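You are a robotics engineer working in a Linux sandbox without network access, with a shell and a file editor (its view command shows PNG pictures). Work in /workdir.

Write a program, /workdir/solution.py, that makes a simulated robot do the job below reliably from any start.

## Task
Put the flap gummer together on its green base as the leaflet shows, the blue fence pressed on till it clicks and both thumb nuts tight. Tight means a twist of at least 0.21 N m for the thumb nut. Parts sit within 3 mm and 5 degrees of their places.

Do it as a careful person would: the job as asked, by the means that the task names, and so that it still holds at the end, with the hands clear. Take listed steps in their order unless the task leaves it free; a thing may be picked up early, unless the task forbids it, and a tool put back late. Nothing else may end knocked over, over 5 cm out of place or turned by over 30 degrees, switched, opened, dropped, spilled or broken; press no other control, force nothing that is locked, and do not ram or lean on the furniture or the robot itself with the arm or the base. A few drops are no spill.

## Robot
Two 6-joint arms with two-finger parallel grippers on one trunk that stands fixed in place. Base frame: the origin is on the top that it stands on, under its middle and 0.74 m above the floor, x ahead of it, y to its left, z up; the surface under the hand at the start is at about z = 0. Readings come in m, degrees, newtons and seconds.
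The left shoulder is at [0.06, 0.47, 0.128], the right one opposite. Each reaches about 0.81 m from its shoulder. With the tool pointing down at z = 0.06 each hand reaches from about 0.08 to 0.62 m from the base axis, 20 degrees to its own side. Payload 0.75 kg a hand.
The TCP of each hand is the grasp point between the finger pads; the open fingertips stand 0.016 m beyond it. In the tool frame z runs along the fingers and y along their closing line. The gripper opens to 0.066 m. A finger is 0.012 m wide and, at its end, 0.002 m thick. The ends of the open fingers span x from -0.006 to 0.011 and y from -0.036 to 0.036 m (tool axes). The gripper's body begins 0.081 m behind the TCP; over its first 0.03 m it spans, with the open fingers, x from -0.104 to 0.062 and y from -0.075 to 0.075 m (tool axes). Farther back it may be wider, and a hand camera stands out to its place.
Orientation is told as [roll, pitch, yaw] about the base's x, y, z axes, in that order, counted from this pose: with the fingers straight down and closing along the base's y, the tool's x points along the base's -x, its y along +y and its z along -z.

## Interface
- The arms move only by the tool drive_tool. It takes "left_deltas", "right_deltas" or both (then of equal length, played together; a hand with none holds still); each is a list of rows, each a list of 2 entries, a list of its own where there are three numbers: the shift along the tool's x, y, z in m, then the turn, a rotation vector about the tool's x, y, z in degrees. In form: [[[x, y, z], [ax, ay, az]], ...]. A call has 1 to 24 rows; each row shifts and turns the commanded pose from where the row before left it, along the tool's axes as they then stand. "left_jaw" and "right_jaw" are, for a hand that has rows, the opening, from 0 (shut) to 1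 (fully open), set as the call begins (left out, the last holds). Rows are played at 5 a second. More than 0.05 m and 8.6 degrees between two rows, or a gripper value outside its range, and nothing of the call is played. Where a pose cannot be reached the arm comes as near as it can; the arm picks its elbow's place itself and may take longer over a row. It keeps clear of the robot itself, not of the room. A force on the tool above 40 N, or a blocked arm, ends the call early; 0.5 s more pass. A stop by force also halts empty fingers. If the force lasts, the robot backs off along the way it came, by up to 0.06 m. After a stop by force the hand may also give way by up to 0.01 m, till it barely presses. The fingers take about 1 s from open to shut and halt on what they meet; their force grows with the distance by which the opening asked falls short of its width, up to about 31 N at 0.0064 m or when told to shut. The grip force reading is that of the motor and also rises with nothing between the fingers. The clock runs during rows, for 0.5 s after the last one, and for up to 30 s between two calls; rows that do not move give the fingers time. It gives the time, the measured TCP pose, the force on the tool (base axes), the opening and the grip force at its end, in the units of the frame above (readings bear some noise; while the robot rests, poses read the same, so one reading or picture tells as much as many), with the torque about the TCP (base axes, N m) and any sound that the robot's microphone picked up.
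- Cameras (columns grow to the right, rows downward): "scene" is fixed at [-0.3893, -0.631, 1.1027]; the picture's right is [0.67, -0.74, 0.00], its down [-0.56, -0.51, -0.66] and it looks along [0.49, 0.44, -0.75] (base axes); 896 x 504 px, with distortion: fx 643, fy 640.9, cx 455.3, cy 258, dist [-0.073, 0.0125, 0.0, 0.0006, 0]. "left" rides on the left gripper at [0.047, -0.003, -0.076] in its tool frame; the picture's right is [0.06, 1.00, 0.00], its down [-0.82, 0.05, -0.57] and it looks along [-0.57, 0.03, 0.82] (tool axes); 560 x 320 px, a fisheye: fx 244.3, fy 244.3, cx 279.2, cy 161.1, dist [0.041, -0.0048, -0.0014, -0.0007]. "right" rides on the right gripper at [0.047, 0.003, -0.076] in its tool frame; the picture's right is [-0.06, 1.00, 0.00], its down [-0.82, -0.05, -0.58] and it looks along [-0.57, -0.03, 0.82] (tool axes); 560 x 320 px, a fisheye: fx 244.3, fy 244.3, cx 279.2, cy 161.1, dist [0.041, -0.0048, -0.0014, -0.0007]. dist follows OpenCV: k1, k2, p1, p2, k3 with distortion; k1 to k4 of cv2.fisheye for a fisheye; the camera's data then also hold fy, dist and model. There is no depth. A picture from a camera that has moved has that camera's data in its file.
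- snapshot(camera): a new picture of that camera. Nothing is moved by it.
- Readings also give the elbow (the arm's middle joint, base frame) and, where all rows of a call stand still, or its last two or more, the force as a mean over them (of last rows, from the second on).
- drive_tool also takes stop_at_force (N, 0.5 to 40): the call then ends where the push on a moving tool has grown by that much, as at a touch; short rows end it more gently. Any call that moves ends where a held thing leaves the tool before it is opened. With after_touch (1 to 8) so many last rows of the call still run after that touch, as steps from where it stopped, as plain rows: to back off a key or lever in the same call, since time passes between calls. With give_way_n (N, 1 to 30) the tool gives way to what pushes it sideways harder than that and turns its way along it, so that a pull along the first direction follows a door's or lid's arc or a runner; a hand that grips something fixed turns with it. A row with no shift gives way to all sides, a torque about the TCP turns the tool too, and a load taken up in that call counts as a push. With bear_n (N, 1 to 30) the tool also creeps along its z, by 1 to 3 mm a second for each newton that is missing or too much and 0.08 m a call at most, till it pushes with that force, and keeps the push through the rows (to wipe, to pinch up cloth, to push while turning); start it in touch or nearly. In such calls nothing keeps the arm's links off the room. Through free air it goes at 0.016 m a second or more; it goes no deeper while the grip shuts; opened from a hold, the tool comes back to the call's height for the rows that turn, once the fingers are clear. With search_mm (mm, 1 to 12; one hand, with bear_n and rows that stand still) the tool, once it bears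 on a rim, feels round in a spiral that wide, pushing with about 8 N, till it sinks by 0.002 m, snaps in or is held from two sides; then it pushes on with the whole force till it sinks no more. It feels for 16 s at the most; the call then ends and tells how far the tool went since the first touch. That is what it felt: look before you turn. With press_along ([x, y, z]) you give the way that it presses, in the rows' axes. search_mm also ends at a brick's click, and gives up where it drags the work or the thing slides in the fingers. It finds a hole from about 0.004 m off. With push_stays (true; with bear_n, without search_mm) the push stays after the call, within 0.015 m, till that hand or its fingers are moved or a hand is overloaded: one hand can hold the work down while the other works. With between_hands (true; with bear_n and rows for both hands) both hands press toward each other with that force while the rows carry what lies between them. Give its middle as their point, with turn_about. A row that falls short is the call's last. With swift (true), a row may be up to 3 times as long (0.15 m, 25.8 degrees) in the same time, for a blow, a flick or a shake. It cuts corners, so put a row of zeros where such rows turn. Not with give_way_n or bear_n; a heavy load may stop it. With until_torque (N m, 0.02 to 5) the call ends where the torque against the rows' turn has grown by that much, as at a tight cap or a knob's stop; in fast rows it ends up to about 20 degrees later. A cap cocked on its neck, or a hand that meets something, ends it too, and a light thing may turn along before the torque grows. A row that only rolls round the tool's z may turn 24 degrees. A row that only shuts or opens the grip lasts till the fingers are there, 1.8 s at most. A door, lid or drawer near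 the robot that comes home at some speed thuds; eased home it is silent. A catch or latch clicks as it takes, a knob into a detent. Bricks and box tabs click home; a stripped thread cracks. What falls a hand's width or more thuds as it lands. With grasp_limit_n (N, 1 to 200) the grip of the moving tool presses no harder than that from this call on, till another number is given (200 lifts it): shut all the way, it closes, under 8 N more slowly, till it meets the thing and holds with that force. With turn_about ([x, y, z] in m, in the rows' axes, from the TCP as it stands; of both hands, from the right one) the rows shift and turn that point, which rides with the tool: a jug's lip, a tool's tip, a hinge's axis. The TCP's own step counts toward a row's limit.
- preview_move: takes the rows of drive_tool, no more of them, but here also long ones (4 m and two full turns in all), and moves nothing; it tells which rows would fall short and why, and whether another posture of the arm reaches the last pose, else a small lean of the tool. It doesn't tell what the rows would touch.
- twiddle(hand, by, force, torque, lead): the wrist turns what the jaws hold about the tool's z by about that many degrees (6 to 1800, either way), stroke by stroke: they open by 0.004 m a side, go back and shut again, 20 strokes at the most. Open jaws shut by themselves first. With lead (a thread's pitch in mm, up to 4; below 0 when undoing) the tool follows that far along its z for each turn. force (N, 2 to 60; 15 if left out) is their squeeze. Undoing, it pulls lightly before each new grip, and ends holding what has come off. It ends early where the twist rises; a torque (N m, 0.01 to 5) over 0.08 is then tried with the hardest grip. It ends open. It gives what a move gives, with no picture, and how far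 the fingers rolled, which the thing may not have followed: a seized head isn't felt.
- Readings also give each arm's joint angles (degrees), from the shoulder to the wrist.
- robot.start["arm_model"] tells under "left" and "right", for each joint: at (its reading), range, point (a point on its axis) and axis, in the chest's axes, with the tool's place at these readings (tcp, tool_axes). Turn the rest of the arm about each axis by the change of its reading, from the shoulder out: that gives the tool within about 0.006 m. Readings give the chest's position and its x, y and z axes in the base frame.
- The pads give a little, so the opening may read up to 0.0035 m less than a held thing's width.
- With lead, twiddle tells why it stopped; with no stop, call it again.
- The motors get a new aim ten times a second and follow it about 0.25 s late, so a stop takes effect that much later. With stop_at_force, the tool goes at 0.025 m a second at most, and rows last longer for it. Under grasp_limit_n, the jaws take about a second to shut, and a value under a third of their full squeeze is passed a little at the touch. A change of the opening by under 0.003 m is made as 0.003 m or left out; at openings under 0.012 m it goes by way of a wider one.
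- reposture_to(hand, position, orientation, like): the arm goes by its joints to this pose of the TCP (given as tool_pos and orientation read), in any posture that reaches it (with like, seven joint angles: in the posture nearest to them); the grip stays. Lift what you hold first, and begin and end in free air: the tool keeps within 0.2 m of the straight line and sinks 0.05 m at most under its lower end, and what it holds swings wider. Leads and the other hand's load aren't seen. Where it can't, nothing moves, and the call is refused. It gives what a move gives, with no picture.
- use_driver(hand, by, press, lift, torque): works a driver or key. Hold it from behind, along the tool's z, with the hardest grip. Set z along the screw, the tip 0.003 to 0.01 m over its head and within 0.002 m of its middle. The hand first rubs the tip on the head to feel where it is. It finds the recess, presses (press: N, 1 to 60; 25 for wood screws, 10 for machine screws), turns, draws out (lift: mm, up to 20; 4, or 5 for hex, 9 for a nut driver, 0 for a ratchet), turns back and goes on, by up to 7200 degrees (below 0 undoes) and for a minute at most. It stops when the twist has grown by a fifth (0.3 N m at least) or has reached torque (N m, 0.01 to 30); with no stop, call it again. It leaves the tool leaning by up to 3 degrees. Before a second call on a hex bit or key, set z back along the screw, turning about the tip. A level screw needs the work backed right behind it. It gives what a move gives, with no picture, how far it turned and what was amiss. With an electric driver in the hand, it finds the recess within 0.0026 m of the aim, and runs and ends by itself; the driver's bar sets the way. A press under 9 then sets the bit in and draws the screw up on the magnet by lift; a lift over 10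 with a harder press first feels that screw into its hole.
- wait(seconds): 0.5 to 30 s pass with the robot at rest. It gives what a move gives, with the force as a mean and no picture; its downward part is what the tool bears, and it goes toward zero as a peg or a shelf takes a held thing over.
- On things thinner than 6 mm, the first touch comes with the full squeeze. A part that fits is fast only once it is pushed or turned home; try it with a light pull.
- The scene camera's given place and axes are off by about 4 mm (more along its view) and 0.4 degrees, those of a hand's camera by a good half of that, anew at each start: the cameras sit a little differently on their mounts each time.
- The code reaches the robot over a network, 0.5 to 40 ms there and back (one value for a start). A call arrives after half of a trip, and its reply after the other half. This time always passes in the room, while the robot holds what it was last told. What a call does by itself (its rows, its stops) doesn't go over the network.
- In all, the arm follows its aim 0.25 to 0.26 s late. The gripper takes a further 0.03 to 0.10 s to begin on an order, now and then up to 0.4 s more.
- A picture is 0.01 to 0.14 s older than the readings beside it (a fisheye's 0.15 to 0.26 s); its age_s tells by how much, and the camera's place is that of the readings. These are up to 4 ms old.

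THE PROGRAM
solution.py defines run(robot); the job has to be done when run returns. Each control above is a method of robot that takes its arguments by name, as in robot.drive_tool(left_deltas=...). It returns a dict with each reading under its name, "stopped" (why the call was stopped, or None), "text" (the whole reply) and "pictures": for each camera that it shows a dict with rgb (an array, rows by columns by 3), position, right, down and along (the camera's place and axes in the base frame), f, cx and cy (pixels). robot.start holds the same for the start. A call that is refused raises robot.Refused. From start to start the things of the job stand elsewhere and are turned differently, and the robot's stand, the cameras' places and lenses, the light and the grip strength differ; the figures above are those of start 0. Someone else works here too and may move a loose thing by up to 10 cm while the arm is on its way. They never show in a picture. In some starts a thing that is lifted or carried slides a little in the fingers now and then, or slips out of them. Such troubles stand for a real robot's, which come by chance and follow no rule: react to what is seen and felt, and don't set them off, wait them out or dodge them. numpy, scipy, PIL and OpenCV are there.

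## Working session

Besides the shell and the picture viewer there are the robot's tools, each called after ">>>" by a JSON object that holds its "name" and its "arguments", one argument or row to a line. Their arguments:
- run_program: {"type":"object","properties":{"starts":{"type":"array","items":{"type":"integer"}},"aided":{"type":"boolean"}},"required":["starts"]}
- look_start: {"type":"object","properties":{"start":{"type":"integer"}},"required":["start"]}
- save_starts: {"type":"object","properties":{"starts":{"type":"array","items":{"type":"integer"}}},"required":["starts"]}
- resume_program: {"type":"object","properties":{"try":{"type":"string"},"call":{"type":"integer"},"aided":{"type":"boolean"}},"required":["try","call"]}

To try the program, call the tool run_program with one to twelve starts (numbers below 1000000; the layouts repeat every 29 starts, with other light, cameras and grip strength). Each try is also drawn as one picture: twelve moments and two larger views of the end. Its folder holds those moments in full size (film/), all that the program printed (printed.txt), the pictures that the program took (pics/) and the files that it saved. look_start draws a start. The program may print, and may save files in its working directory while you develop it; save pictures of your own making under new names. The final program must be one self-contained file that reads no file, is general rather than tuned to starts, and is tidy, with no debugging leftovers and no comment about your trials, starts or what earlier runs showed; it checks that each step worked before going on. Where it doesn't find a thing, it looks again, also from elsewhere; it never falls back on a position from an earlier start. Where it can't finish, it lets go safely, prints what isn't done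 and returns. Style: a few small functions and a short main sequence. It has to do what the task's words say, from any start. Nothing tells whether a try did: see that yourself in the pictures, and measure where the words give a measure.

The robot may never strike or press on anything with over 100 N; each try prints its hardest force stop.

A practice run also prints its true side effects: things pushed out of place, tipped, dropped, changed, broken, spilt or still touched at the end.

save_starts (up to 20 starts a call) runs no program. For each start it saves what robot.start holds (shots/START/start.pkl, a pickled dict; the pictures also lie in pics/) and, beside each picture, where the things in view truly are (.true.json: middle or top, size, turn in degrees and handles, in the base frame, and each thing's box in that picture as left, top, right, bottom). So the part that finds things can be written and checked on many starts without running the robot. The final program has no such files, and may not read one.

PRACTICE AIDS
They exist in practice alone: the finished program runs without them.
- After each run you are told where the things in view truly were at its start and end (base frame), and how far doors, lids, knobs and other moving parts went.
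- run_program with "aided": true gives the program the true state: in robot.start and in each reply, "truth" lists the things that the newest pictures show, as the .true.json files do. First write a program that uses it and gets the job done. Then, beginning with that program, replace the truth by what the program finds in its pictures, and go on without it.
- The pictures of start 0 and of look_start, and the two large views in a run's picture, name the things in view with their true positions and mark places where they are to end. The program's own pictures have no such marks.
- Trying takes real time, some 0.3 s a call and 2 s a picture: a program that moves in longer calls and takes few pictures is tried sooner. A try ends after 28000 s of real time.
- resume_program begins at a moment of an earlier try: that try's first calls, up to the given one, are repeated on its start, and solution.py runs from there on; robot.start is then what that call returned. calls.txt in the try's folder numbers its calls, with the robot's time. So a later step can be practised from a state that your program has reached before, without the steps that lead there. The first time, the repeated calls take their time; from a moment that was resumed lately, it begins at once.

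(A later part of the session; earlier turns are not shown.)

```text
                                                                                                                                                                                                                                                                                                                                                                                                                                                                                                                                                                                                                                                                                                                                                                                                                                                                                                                                                                                                                                                                                                                                                                                                                                                                                                                                                                                                                                                                                                                                                            cpu 95 calls 817

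start 115: the program ran to its end; ended at 1322 s after 915 calls; force stops 0; side effects: none; picture: runs/050_start115/film.png
truly, at the start (base frame, m): paste pan middle [0.46, 0.285, 0.011], turned 52.0 degrees; bearing block middle [0.207, -0.334, 0.018], turned -162.0 degrees; bearing block middle [0.208, -0.166, 0.018], turned 66.0 degrees; bearing block middle [0.135, 0.064, 0.018], turned -180.0 degrees; bearing block middle [0.344, -0.233, 0.018], turned 23.0 degrees; gumming roller middle [0.209, 0.257, 0.03], turned -85.0 degrees; rubber roller middle [0.031, 0.276, 0.018], turned 154.0 degrees; feed board middle [0.361, 0.357, 0.01], turned 92.0 degrees; delivery board middle [0.577, 0.425, 0.005], turned 39.0 degrees; bearing cap middle [0.399, -0.287, 0.008], turned 4.0 degrees; bearing cap middle [0.404, -0.17, 0.008], turned -150.0 degrees; tie bar middle [0.389, 0.108, 0.005], turned 118.0 degrees; paper fence middle [0.081, -0.179, 0.008], turned -69.0 degrees; thumb nut middle [0.275, -0.229, 0.008], turned 117.0 degrees; thumb nut middle [0.123, -0.106, 0.008], turned 103.0 degrees; roller rest middle [0.244, 0.269, 0.018], turned -85.0 degrees
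truly, at the end (base frame, m): paste pan middle [0.263, -0.001, 0.023], turned 90.0 degrees; bearing block middle [0.262, 0.072, 0.067], turned -90.0 degrees; bearing block middle [0.262, 0.072, 0.03], turned -90.0 degrees; bearing block middle [0.262, -0.072, 0.067], turned -91.0 degrees; bearing block middle [0.262, -0.072, 0.03], turned -89.0 degrees; gumming roller middle [0.262, -0.008, 0.044], turned -90.0 degrees; rubber roller middle [0.262, 0.0, 0.08], turned -90.0 degrees; feed board middle [0.202, 0.0, 0.062], turned -90.0 degrees; delivery board middle [0.322, 0.0, 0.057], turned 90.0 degrees; bearing cap middle [0.262, -0.072, 0.093], turned -91.0 degrees; bearing cap middle [0.262, 0.072, 0.093], turned -90.0 degrees; tie bar middle [0.281, 0.0, 0.106], turned 90.0 degrees; paper fence middle [0.203, 0.058, 0.07], turned 90.0 degrees; thumb nut middle [0.281, -0.072, 0.118], turned 172.0 degrees; thumb nut middle [0.281, 0.072, 0.118], turned -131.0 degrees; letter g block middle [0.327, -0.425, 0.012], turned -83.0 degrees
0 0.6 | 0.0 0.0 -0.0] aim [0.6 -0.8 -1.4 | 0.4 0.3 0.0]
 886 !! drive_tool F [0.6, 2.4, 2.2] {'stopped': 'stopped in row 20 (right hand): the torque grew by the amount asked; the commanded pose is now the measured one', 'stopped in row 20 (right hand)': 'the torque grew by the amount asked; the commanded pose is now the measured one'}
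 887   stroke 96.0 0.02 0.0293 True
 888    opened [-0.0 -0.2 0.0 | 0.1 -0.0 -0.1] 0.0
 893 MOVE tighten nut right score 0 turn
 898    base 0.85 681 [0.3 -0.4 -0.3 | -0.0 -0.1 0.0]
 898    nut 0.75 [0.2 0.1 0.7 | -0.0 0.0 -0.0] aim [-0.6 -1.7 27.6 | 0.3 0.3 0.0]
 900    base 0.89 655 [0.4 -0.2 -0.5 | 0.0 -0.2 0.1]
 900    nut 0.82 [0.4 0.0 0.6 | -0.0 0.0 -0.0] aim [0.8 0.1 18.2 | 0.0 -0.1 -0.0]
 902    base 0.87 570 [-0.1 -0.8 -0.8 | 0.1 -0.0 0.1]
 902    nut 0.73 [0.1 0.1 0.2 | 0.0 0.0 -0.0] aim [0.4 0.2 -0.7 | 0.1 -0.0 -0.0]
 907   twists [0.19 0.28 0.35 0.42] idle 0.05 w 0.0294  33.1
 908    opened [-0.4 0.7 0.6 | -0.2 -0.1 1.0] 0.1
                                                                                                                                                                                                                                                                                                                                                                                                                                                                                                                                                                                                                                                                                                                                                                                                                                                                                                                                                                                                                                                                                                                                                                                                                                                                                                                                                                                                                                                                                                                                                            cpu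 126 calls 915

start 116: the program ran to its end; ended at 1407 s after 1025 calls; force stops 0; side effects: none; picture: runs/050_start116/film.png
truly, at the start (base frame, m): paste pan middle [0.393, 0.221, 0.011], turned -101.0 degrees; bearing block middle [0.193, -0.211, 0.018], turned -76.0 degrees; bearing block middle [0.434, -0.018, 0.018], turned -172.0 degrees; bearing block middle [0.116, -0.027, 0.018], turned -172.0 degrees; bearing block middle [0.33, -0.198, 0.018], turned 66.0 degrees; gumming roller middle [0.589, 0.281, 0.028], turned -42.0 degrees; rubber roller middle [0.22, 0.276, 0.03], turned -100.0 degrees; feed board middle [0.31, 0.463, 0.01], turned -123.0 degrees; delivery board middle [0.579, 0.281, 0.005], turned -50.0 degrees; bearing cap middle [0.427, -0.217, 0.008], turned 86.0 degrees; bearing cap middle [0.037, -0.179, 0.008], turned -64.0 degrees; tie bar middle [0.498, 0.1, 0.005], turned -95.0 degrees; paper fence middle [0.376, -0.379, 0.008], turned -90.0 degrees; thumb nut middle [0.113, -0.206, 0.008], turned 162.0 degrees; thumb nut middle [0.294, -0.335, 0.008], turned -180.0 degrees; roller rest middle [0.184, 0.282, 0.018], turned -100.0 degrees
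truly, at the end (base frame, m): paste pan middle [0.312, 0.0, 0.023], turned 90.0 degrees; bearing block middle [0.311, -0.072, 0.03], turned -90.0 degrees; bearing block middle [0.311, 0.073, 0.03], turned -90.0 degrees; bearing block middle [0.311, -0.072, 0.067], turned 90.0 degrees; bearing block middle [0.312, 0.072, 0.068], turned -90.0 degrees; gumming roller middle [0.311, -0.007, 0.043], turned -90.0 degrees; rubber roller middle [0.312, 0.0, 0.081], turned -90.0 degrees; feed board middle [0.252, 0.001, 0.062], turned -91.0 degrees; delivery board middle [0.372, 0.0, 0.057], turned -90.0 degrees; bearing cap middle [0.313, 0.072, 0.094], turned -89.0 degrees; bearing cap middle [0.313, -0.072, 0.093], turned -90.0 degrees; tie bar middle [0.332, 0.0, 0.107], turned -90.0 degrees; paper fence middle [0.253, 0.059, 0.07], turned -91.0 degrees; thumb nut middle [0.331, 0.072, 0.12], turned -129.0 degrees; thumb nut middle [0.331, -0.072, 0.119], turned -34.0 degrees; letter g block middle [0.377, -0.425, 0.012], turned -83.0 degrees
 0.2 0.1 | 0.3 0.3 0.0]
 977    nut 0.79 [-0.3 0.4 0.7 | -0.0 -0.0 -0.0] aim [-0.0 0.0 19.8 | -0.2 -0.0 0.0]
 979    base 0.76 536 [-0.7 -0.3 -0.7 | 0.2 0.3 -0.0]
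 979    nut 0.74 [-0.4 0.4 0.3 | -0.0 -0.0 -0.0] aim [-0.3 0.8 2.5 | -0.1 -0.0 0.0]
 993   twists [0.18 0.2  0.2  0.18 0.23 0.2  0.2  0.29 0.26 0.26 0.24 0.26] idle 0.04 w 0.0294  22.8
 994    opened [0.6 1.5 0.1 | -0.4 0.2 1.0] 0.1
 998 MOVE tighten nut right score 0 turn
1003    base 0.77 629 [-0.6 0.0 0.1 | 0.2 0.3 -0.1]
1003    nut 0.74 [-0.1 0.6 0.8 | -0.0 0.0 -0.0] aim [-1.6 -1.5 27.3 | 0.3 0.5 0.0]
1005    base 0.82 618 [-0.9 -0.2 -1.5 | 0.1 0.2 -0.0]
1005    nut 0.77 [-0.0 0.4 0.7 | 0.0 -0.0 -0.0] aim [-0.9 -0.6 19.8 | 0.2 0.1 0.0]
1007    base 0.74 502 [-0.8 0.1 -0.7 | 0.3 0.3 -0.1]
1007    nut 0.73 [-0.5 0.4 -0.1 | 0.0 -0.0 -0.0] aim [0.8 -0.2 -2.8 | 0.1 0.1 0.0]
1018   twists [0.2  0.16 0.08 0.08 0.32 0.32 0.32 0.32 0.38] idle 0.04 w 0.0294  22.6
1019    opened [0.3 -0.1 -0.5 | -0.1 0.0 1.0] 0.1
                                                                                                                                                                                                                                                                                                                                                                                                                                                                                                                                                                                                                                                                                                                                                                                                                                                                                                                                                                                                                                                                                                                                                                                                                                                                                                                                                                                                                                                                                                                                                            cpu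 146 calls 1025

start 117: the program ran to its end; ended at 1290 s after 872 calls; force stops 0; side effects: none; picture: runs/050_start117/film.png
truly, at the start (base frame, m): paste pan middle [0.343, 0.293, 0.011], turned -88.0 degrees; bearing block middle [0.255, -0.076, 0.018], turned -93.0 degrees; bearing block middle [0.408, -0.268, 0.018], turned -42.0 degrees; bearing block middle [0.072, -0.25, 0.018], turned 103.0 degrees; bearing block middle [0.417, 0.179, 0.018], turned 149.0 degrees; gumming roller middle [0.198, 0.361, 0.03], turned -86.0 degrees; rubber roller middle [0.1, 0.219, 0.018], turned 114.0 degrees; feed board middle [0.394, 0.505, 0.01], turned 66.0 degrees; delivery board middle [0.56, 0.491, 0.005], turned -129.0 degrees; bearing cap middle [0.446, 0.055, 0.008], turned 105.0 degrees; bearing cap middle [0.361, -0.107, 0.008], turned 25.0 degrees; tie bar middle [0.466, 0.318, 0.005], turned -121.0 degrees; paper fence middle [0.269, -0.172, 0.008], turned 136.0 degrees; thumb nut middle [0.399, -0.178, 0.008], turned -9.0 degrees; thumb nut middle [0.112, -0.1, 0.008], turned 113.0 degrees; leaflet middle [0.516, -0.52, 0.133], turned -90.0 degrees
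truly, at the end (base frame, m): paste pan middle [0.262, 0.1, 0.023], turned -89.0 degrees; bearing block middle [0.262, 0.028, 0.03], turned 90.0 degrees; bearing block middle [0.262, 0.172, 0.067], turned -90.0 degrees; bearing block middle [0.262, 0.028, 0.067], turned -90.0 degrees; bearing block middle [0.263, 0.172, 0.03], turned 90.0 degrees; gumming roller middle [0.262, 0.092, 0.044], turned -90.0 degrees; rubber roller middle [0.262, 0.1, 0.08], turned 90.0 degrees; feed board middle [0.202, 0.099, 0.062], turned -91.0 degrees; delivery board middle [0.322, 0.099, 0.057], turned -90.0 degrees; bearing cap middle [0.263, 0.172, 0.093], turned -90.0 degrees; bearing cap middle [0.262, 0.027, 0.093], turned -90.0 degrees; tie bar middle [0.281, 0.099, 0.106], turned -90.0 degrees; paper fence middle [0.203, 0.157, 0.07], turned -90.0 degrees; thumb nut middle [0.281, 0.172, 0.118], turned 46.0 degrees; thumb nut middle [0.281, 0.028, 0.118], turned 66.0 degrees; letter f block middle [0.333, -0.39, 0.012], turned -92.0 degrees
 -0.0 0.0 0.0] aim [2.4 -0.8 -2.8 | 0.5 0.5 0.0]
 840 !! drive_tool F [1.0, -0.9, 0.8] {'stopped': 'stopped in row 19 (left hand): the torque grew by the amount asked; the commanded pose is now the measured one', 'stopped in row 19 (left hand)': 'the torque grew by the amount asked; the commanded pose is now the measured one'}
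 841   stroke 85.0 -0.02 0.0292 True
 842    opened [0.0 -0.0 0.1 | -0.0 0.0 -0.0] 0.0
 847 MOVE tighten nut left score 0 turn
 852    base 0.74 516 [0.2 -0.3 -0.2 | -0.2 -0.1 -0.1]
 852    nut 0.79 [0.2 0.1 0.3 | 0.0 0.0 0.0] aim [-1.3 1.3 27.6 | 0.2 0.1 0.0]
 854    base 0.66 458 [0.2 0.5 -0.2 | 0.0 -0.2 -0.0]
 854    nut 0.86 [0.1 0.3 0.3 | 0.0 -0.0 0.0] aim [-0.3 0.1 18.6 | 0.2 0.3 0.0]
 856    base 0.65 442 [0.2 0.2 -0.3 | 0.0 -0.2 0.1]
 856    nut 0.71 [0.1 0.1 0.3 | 0.0 0.0 0.0] aim [0.7 -1.2 0.6 | 0.1 -0.1 -0.0]
 864   twists [0.22 0.16 0.12 0.2  0.26 0.32 0.4 ] idle 0.07 w 0.0292  27.5
 865    opened [-0.0 1.2 -0.3 | -0.4 -0.0 0.6] 0.0
                                                                                                                                                                                                                                                                                                                                                                                                                                                                                                                                                                                                                                                                                                                                                                                                                                                                                                                                                                                                                                                                                                                                                                                                                                                                                                                                                                                                                                                                                                                                                            cpu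 118 calls 872

start 118: the program ran to its end; ended at 1138 s after 784 calls; force stops 0; side effects: none; picture: runs/050_start118/film.png
truly, at the start (base frame, m): paste pan middle [0.418, 0.527, 0.011], turned 76.0 degrees; bearing block middle [0.1, 0.014, 0.018], turned -91.0 degrees; bearing block middle [0.15, 0.229, 0.018], turned 144.0 degrees; bearing block middle [0.168, -0.04, 0.018], turned -118.0 degrees; bearing block middle [0.412, -0.092, 0.018], turned 88.0 degrees; gumming roller middle [0.65, 0.426, 0.019], turned 49.0 degrees; rubber roller middle [0.263, 0.367, 0.018], turned -153.0 degrees; feed board middle [0.343, 0.667, 0.01], turned 22.0 degrees; delivery board middle [0.517, 0.565, 0.005], turned -96.0 degrees; bearing cap middle [0.484, -0.065, 0.008], turned -18.0 degrees; bearing cap middle [0.257, -0.007, 0.008], turned -99.0 degrees; tie bar middle [0.449, 0.299, 0.005], turned -107.0 degrees; paper fence middle [0.236, 0.072, 0.008], turned 4.0 degrees; thumb nut middle [0.154, 0.088, 0.008], turned -11.0 degrees; thumb nut middle [0.454, 0.067, 0.008], turned -129.0 degrees; letter a block middle [0.383, -0.42, 0.012], turned -88.0 degrees
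truly, at the end (base frame, m): paste pan middle [0.313, 0.2, 0.023], turned 90.0 degrees; bearing block middle [0.312, 0.272, 0.067], turned -90.0 degrees; bearing block middle [0.311, 0.272, 0.03], turned -90.0 degrees; bearing block middle [0.312, 0.128, 0.03], turned 90.0 degrees; bearing block middle [0.312, 0.128, 0.067], turned -90.0 degrees; gumming roller middle [0.311, 0.191, 0.044], turned -90.0 degrees; rubber roller middle [0.312, 0.199, 0.08], turned -90.0 degrees; feed board middle [0.252, 0.199, 0.062], turned -90.0 degrees; delivery board middle [0.373, 0.2, 0.057], turned -90.0 degrees; bearing cap middle [0.312, 0.128, 0.093], turned -90.0 degrees; bearing cap middle [0.312, 0.272, 0.093], turned 90.0 degrees; tie bar middle [0.332, 0.2, 0.106], turned -90.0 degrees; paper fence middle [0.252, 0.257, 0.07], turned -90.0 degrees; thumb nut middle [0.331, 0.272, 0.118], turned 58.0 degrees; thumb nut middle [0.331, 0.128, 0.118], turned 146.0 degrees; letter a block middle [0.383, -0.42, 0.012], turned -88.0 degrees
0.0 0.0 -0.0] aim [-2.1 0.3 1.4 | -0.2 0.2 -0.0]
 755 !! drive_tool F [-0.3, 0.9, -0.3] {'stopped': 'stopped in row 4 (left hand): the torque grew by the amount asked; the commanded pose is now the measured one', 'stopped in row 4 (left hand)': 'the torque grew by the amount asked; the commanded pose is now the measured one'}
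 756   stroke -96.0 -0.03 0.0295 True
 757    opened [0.1 -0.6 -0.0 | 0.2 0.0 0.0] 0.0
 761 MOVE tighten nut left score 0 turn
 766    base 0.69 589 [0.8 0.1 -0.9 | -0.0 -0.1 0.0]
 766    nut 0.87 [-0.6 -0.1 1.2 | 0.0 -0.0 0.0] aim [-2.2 -0.5 28.1 | 0.1 0.0 0.0]
 768    base 0.68 539 [0.8 0.0 -1.3 | 0.0 -0.1 -0.0]
 768    nut 0.71 [-0.4 0.1 0.4 | 0.0 -0.0 0.0] aim [0.8 0.2 19.0 | 0.1 0.2 0.0]
 770    base 0.66 456 [0.5 -0.0 -0.7 | 0.0 -0.0 -0.0]
 770    nut 0.71 [-0.6 -0.0 0.5 | -0.0 0.0 0.0] aim [-0.3 -1.1 0.1 | -0.2 -0.2 0.0]
 777   twists [0.15 0.08 0.15 0.27 0.34 0.36] idle 0.05 w 0.0295  25.8
 778    opened [0.2 1.8 2.2 | -0.6 -0.3 0.9] 0.1
                                                                                                                                                                                                                                                                                                                                                                                                                                                                                                                                                                                                                                                                                                                                                                                                                                                                                                                                                                                                                                                                                                                                                                                                                                                                                                                                                                                                                                                                                                                                                            cpu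 108 calls 784

start 119: the program ran to its end; ended at 1408 s after 979 calls; force stops 0; side effects: none; picture: runs/050_start119/film.png
truly, at the start (base frame, m): paste pan middle [0.431, 0.348, 0.011], turned -67.0 degrees; bearing block middle [0.368, -0.224, 0.018], turned 123.0 degrees; bearing block middle [0.307, -0.134, 0.018], turned 129.0 degrees; bearing block middle [0.369, 0.199, 0.018], turned -146.0 degrees; bearing block middle [0.368, -0.285, 0.018], turned 97.0 degrees; gumming roller middle [0.254, 0.321, 0.03], turned -91.0 degrees; rubber roller middle [0.305, 0.503, 0.018], turned -4.0 degrees; feed board middle [0.07, 0.273, 0.01], turned -94.0 degrees; delivery board middle [0.476, 0.543, 0.005], turned 35.0 degrees; bearing cap middle [0.218, -0.157, 0.008], turned 69.0 degrees; bearing cap middle [0.451, -0.166, 0.008], turned 110.0 degrees; tie bar middle [0.599, 0.271, 0.005], turned -157.0 degrees; paper fence middle [0.118, -0.234, 0.008], turned -157.0 degrees; thumb nut middle [0.482, -0.092, 0.008], turned -122.0 degrees; thumb nut middle [0.467, 0.034, 0.008], turned -174.0 degrees; roller rest middle [0.29, 0.329, 0.018], turned -91.0 degrees
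truly, at the end (base frame, m): paste pan middle [0.311, 0.05, 0.023], turned -90.0 degrees; bearing block middle [0.311, -0.022, 0.067], turned -90.0 degrees; bearing block middle [0.311, 0.122, 0.067], turned 90.0 degrees; bearing block middle [0.312, 0.122, 0.03], turned -90.0 degrees; bearing block middle [0.312, -0.022, 0.03], turned -90.0 degrees; gumming roller middle [0.312, 0.042, 0.044], turned -90.0 degrees; rubber roller middle [0.312, 0.05, 0.08], turned -90.0 degrees; feed board middle [0.252, 0.051, 0.062], turned -90.0 degrees; delivery board middle [0.372, 0.05, 0.057], turned 90.0 degrees; bearing cap middle [0.313, 0.122, 0.093], turned -90.0 degrees; bearing cap middle [0.312, -0.022, 0.093], turned -90.0 degrees; tie bar middle [0.331, 0.049, 0.106], turned 90.0 degrees; paper fence middle [0.252, 0.109, 0.07], turned 90.0 degrees; thumb nut middle [0.331, 0.126, 0.131], turned -96.0 degrees; thumb nut middle [0.332, 0.105, 0.126], turned -3.0 degrees; letter g block middle [0.377, -0.375, 0.012], turned -83.0 degrees
m': 3} F [0.0, 1.3, 2.2]  
 959   caught 0 [4.0 0.2 2.8 | 0.7 -1.7 0.5] F [0.0, 1.3, 2.2] 
 960    lowered -1 [3.9 0.1 2.6 | -0.4 -0.4 -0.0] F [2.0, 1.0, 4.3] 
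 961    lowered -4 [3.9 0.0 2.5 | -0.3 -0.3 -0.0] F [-4.0, 9.1, 9.7] 
 963       bear 6 {'search_mm': 4} F [-0.1, -0.1, 7.9]  
 963   caught 1 [3.9 0.5 2.6 | -1.4 1.5 1.1] F [-0.1, -0.1, 7.9] 
 965   caught 2 [4.1 0.2 2.9 | 0.4 -1.0 0.1] F [-2.0, 2.0, 7.7] 
 967    opened [0.2 -0.2 -0.2 | 0.1 -0.0 0.0] 0.0
 970    base 0.73 616 [-0.2 0.1 0.4 | 0.1 -0.1 -0.3]
 970   check base 0.73 part 0.66 0.92 64 [-0.1 6.4 4.6 | -2.7 -0.5 0.6]
 972    base 0.72 688 [-0.4 -0.2 0.2 | 0.1 -0.1 -0.2]
 972   check base 0.72 part 0.58 0.92 50 [0.1 5.9 2.6 | -2.4 0.3 -0.3]
 974    base 0.74 749 [-0.2 -0.3 0.4 | 0.1 -0.1 -0.3]
 974   check base 0.74 part 0.56 0.93 47 [0.3 5.7 1.7 | -2.5 0.0 0.0]
the thumb nut does not sit right
giving up on the thumb nut; not done: fill thumb nut, fill thumb nut, tighten thumb nut, tighten thumb nut
                                                                                                                                                                                                                                                                                                                                                                                                                                                                                                                                                                                                                                                                                                                                                                                                                                                                                                                                                                                                                                                                                                                                                                                                                                                                                                                                                                                                                                                                                                                                                            cpu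 161 calls 979

start 120: the program ran to its end; ended at 363 s after 227 calls; force stops 0; side effects: none; picture: runs/050_start120/film.png
truly, at the start (base frame, m): paste pan middle [0.168, 0.155, 0.011], turned -122.0 degrees; bearing block middle [0.159, 0.03, 0.018], turned -80.0 degrees; bearing block middle [0.423, -0.237, 0.018], turned -36.0 degrees; bearing block middle [0.158, -0.244, 0.018], turned -114.0 degrees; bearing block middle [0.326, -0.251, 0.018], turned 12.0 degrees; gumming roller middle [0.341, 0.366, 0.023], turned 3.0 degrees; rubber roller middle [0.296, 0.23, 0.018], turned -164.0 degrees; feed board middle [0.144, 0.307, 0.01], turned -94.0 degrees; delivery board middle [0.498, 0.371, 0.005], turned 92.0 degrees; bearing cap middle [0.48, 0.138, 0.008], turned -162.0 degrees; bearing cap middle [0.584, -0.194, 0.008], turned 55.0 degrees; tie bar middle [0.423, 0.059, 0.005], turned 97.0 degrees; paper fence middle [0.267, -0.233, 0.008], turned -32.0 degrees; thumb nut middle [0.085, -0.23, 0.008], turned -149.0 degrees; thumb nut middle [0.471, -0.116, 0.008], turned 63.0 degrees; roller rest middle [0.282, 0.335, 0.018], turned -90.0 degrees
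truly, at the end (base frame, m): paste pan middle [0.312, 0.049, 0.023], turned -90.0 degrees; bearing block middle [0.159, 0.03, 0.018], turned -80.0 degrees; bearing block middle [0.423, -0.237, 0.018], turned -36.0 degrees; bearing block middle [0.158, -0.244, 0.018], turned -114.0 degrees; bearing block middle [0.326, -0.251, 0.018], turned 12.0 degrees; gumming roller middle [0.341, 0.366, 0.023], turned 3.0 degrees; rubber roller middle [0.296, 0.23, 0.018], turned -164.0 degrees; feed board middle [0.144, 0.307, 0.01], turned -94.0 degrees; delivery board middle [0.498, 0.371, 0.005], turned 92.0 degrees; bearing cap middle [0.48, 0.138, 0.008], turned -162.0 degrees; bearing cap middle [0.584, -0.194, 0.008], turned 55.0 degrees; tie bar middle [0.323, -0.126, 0.005], turned 17.0 degrees; paper fence middle [0.267, -0.233, 0.008], turned -32.0 degrees; thumb nut middle [0.085, -0.23, 0.008], turned -149.0 degrees; thumb nut middle [0.471, -0.116, 0.008], turned 63.0 degrees; letter g block middle [0.377, -0.375, 0.012], turned -83.0 degrees
0.0 -0.0 0.2]
 208    follow 0.39 0.12 94 [-1.6 0.2 -1.9 | -0.1 -0.1 -0.4]
 208    follow 0.40 0.12 96 [-1.6 0.2 -2.0 | -0.1 -0.1 -0.4]
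the bearing block is not where it was
 214 MOVE bearing block left score -2.3 seat grip [5.8 0.0 41.0 | -20.4 -0.0 178.8] from [155.3 28.7 -0.0 | 0.0 0.0 9.9] to [310.3 122.2 12.0 | 0.0 0.0 -0.0]
 217    attitudes [0.76, 0.0, 0.0]
 218    follow 0.76 0.74 143 [2.7 1.1 -1.7 | -0.0 0.1 -0.0]
 220    follow 0.56 0.36 129 [-1.0 -0.5 2.8 | -0.0 0.0 0.5]
 222    follow 0.50 0.14 127 [1.2 0.3 -2.4 | 0.0 -0.1 -0.3]
 222    follow 0.50 0.14 126 [1.2 0.3 -2.4 | 0.0 -0.1 -0.3]
the bearing block is not where it was
giving up on the bearing block; not done: fill bearing block, fill bearing block, fill gumming roller, fill feed board, fill delivery board, fill paper fence, fill bearing block, fill bearing block, fill rubber roller, fill bearing cap, fill bearing cap, fill tie bar, fill thumb nut, fill thumb nut, tighten thumb nut, tighten thumb nut
                                                                                                                                                                                                                                                                                                                                                                                                                                                                                                                                                                                                                                                                                                                                                                                                                                                                                                                                                                                                                                                                                                                                                                                                                                                                                                                                                                                                                                                                                                                                                            cpu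 77 calls 227

start 121: the program ran to its end; ended at 1317 s after 914 calls; force stops 0; side effects: none; picture: runs/050_start121/film.png
truly, at the start (base frame, m): paste pan middle [0.113, 0.293, 0.011], turned -31.0 degrees; bearing block middle [0.1, 0.035, 0.018], turned -115.0 degrees; bearing block middle [0.435, 0.07, 0.018], turned 96.0 degrees; bearing block middle [0.436, 0.01, 0.018], turned 72.0 degrees; bearing block middle [0.315, -0.145, 0.018], turned -163.0 degrees; gumming roller middle [0.223, 0.322, 0.03], turned -92.0 degrees; rubber roller middle [0.301, 0.226, 0.018], turned 1.0 degrees; feed board middle [0.301, 0.502, 0.01], turned 34.0 degrees; delivery board middle [0.383, 0.277, 0.005], turned -83.0 degrees; bearing cap middle [0.446, -0.166, 0.008], turned 140.0 degrees; bearing cap middle [0.076, -0.239, 0.008], turned 25.0 degrees; tie bar middle [0.463, 0.221, 0.005], turned -93.0 degrees; paper fence middle [0.357, -0.207, 0.008], turned -59.0 degrees; thumb nut middle [0.136, -0.114, 0.008], turned 0.0 degrees; thumb nut middle [0.257, -0.222, 0.008], turned 139.0 degrees; roller rest middle [0.259, 0.329, 0.018], turned -92.0 degrees
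truly, at the end (base frame, m): paste pan middle [0.262, 0.05, 0.023], turned -90.0 degrees; bearing block middle [0.262, -0.022, 0.067], turned 90.0 degrees; bearing block middle [0.262, 0.122, 0.03], turned 90.0 degrees; bearing block middle [0.262, 0.122, 0.067], turned -90.0 degrees; bearing block middle [0.262, -0.022, 0.03], turned 90.0 degrees; gumming roller middle [0.262, 0.042, 0.044], turned -90.0 degrees; rubber roller middle [0.262, 0.049, 0.08], turned -90.0 degrees; feed board middle [0.202, 0.049, 0.062], turned -91.0 degrees; delivery board middle [0.322, 0.049, 0.057], turned -90.0 degrees; bearing cap middle [0.262, 0.122, 0.093], turned 90.0 degrees; bearing cap middle [0.262, -0.022, 0.093], turned 90.0 degrees; tie bar middle [0.281, 0.051, 0.106], turned -90.0 degrees; paper fence middle [0.203, 0.107, 0.07], turned -90.0 degrees; thumb nut middle [0.281, -0.022, 0.118], turned 82.0 degrees; thumb nut middle [0.281, 0.122, 0.118], turned -156.0 degrees; letter g block middle [0.327, -0.375, 0.012], turned -83.0 degrees
 0.0] aim [-2.7 0.1 0.3 | -0.2 -0.6 0.0]
 883 !! drive_tool F [-0.2, 2.6, 2.7] {'stopped': 'stopped in row 18 (right hand): the torque grew by the amount asked; the commanded pose is now the measured one', 'stopped in row 18 (right hand)': 'the torque grew by the amount asked; the commanded pose is now the measured one'}
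 884   stroke 77.0 0.02 0.0295 True
 885    opened [-0.1 0.4 0.0 | -0.1 -0.0 -0.0] 0.0
 890 MOVE tighten nut right score 0 turn
 895    base 0.78 552 [0.7 -0.9 -0.7 | 0.1 -0.3 -0.4]
 895    nut 0.83 [0.1 0.4 -0.4 | -0.0 0.0 -0.0] aim [-3.1 -0.4 29.1 | 0.1 0.2 0.0]
 897    base 0.80 504 [0.6 -0.8 -1.2 | 0.2 -0.4 0.1]
 897    nut 0.76 [-0.1 0.4 -0.3 | -0.0 -0.0 -0.0] aim [-1.2 -0.8 17.9 | 0.1 0.1 0.0]
 899    base 0.79 455 [1.0 -0.6 -0.7 | 0.2 -0.4 0.1]
 899    nut 0.82 [0.2 0.3 -0.3 | -0.0 0.0 -0.0] aim [0.2 0.3 -1.6 | 0.0 -0.3 -0.0]
 907   twists [0.16 0.17 0.23 0.25 0.33 0.34] idle 0.05 w 0.0295  21.1
 908    opened [0.1 0.0 -0.1 | -0.0 0.0 0.5] 0.1
                                                                                                                                                                                                                                                                                                                                                                                                                                                                                                                                                                                                                                                                                                                                                                                                                                                                                                                                                                                                                                                                                                                                                                                                                                                                                                                                                                                                                                                                                                                                                            cpu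 133 calls 914
```

```bash
cd /workdir && ls && wc -l src/*.py && cat build.sh && ls runs | tail -15
```

```text
afterslip.py
alltruth.pkl
bad.sh
build.sh
cal0.pkl
cal0.py
cal1.py
cal8.pkl
det.pkl
dev.py
diag.py
ed.py
ends.pkl
final_048.py
found.pkl
geo0.pkl
geo0.py
heldshow.py
heldtest.py
ins.py
jl.py
lag.py
lag2.py
leadfit.py
leadrows.pkl
lib0.py
mktip.sh
mont.py
nutfit.py
nutfit2.py
nutfit3.py
nutlog.py
o1
o1.txt
o2
o2.txt
pics
reg.py
resume.py
runs
seg.sh
shots
show.py
simplan.out
simplan.py
slips.py
solution.py
spy.py
src
src_old1
src_old10
src_old11
src_old2
src_old3
src_old4
src_old5
src_old6
src_old7
src_old8
src_old9
start0
state.py
t.py
t1.py
t2.py
t3.py
t4.py
t5.py
t6.py
t7.py
t8.py
t9.py
tatt.py
tc.py
tc2.py
tcam.py
tends.py
tf.py
tfinal.py
tgum.py
ti.py
tip.py
tip_x.py
tl.py
tpins.py
v
waytest.py
waytest2.py
why.py
x0.py
x1.py
x2.py
x3.py
x4.py
x5.py
x6.py
x7.py
xnut.py
  191 src/a_geometry.py
  167 src/b_parts.py
  323 src/c_vision.py
  281 src/d_arm.py
   62 src/e_room.py
  262 src/f_bench.py
  192 src/g_plan.py
  445 src/h_handling.py
 1923 total
#!/bin/sh
cd /workdir
if [ "$1" = final ]; then cat src/*.py | grep -v '# dev$' > solution.py; else cat src/*.py spy.py "$@" > solution.py; fi
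python -c "import ast;ast.parse(open('/workdir/solution.py').read())"
048_start108
048_start109
049_start90
050_start110
050_start111
050_start112
050_start113
050_start114
050_start115
050_start116
050_start117
050_start118
050_start119
050_start120
050_start121
```

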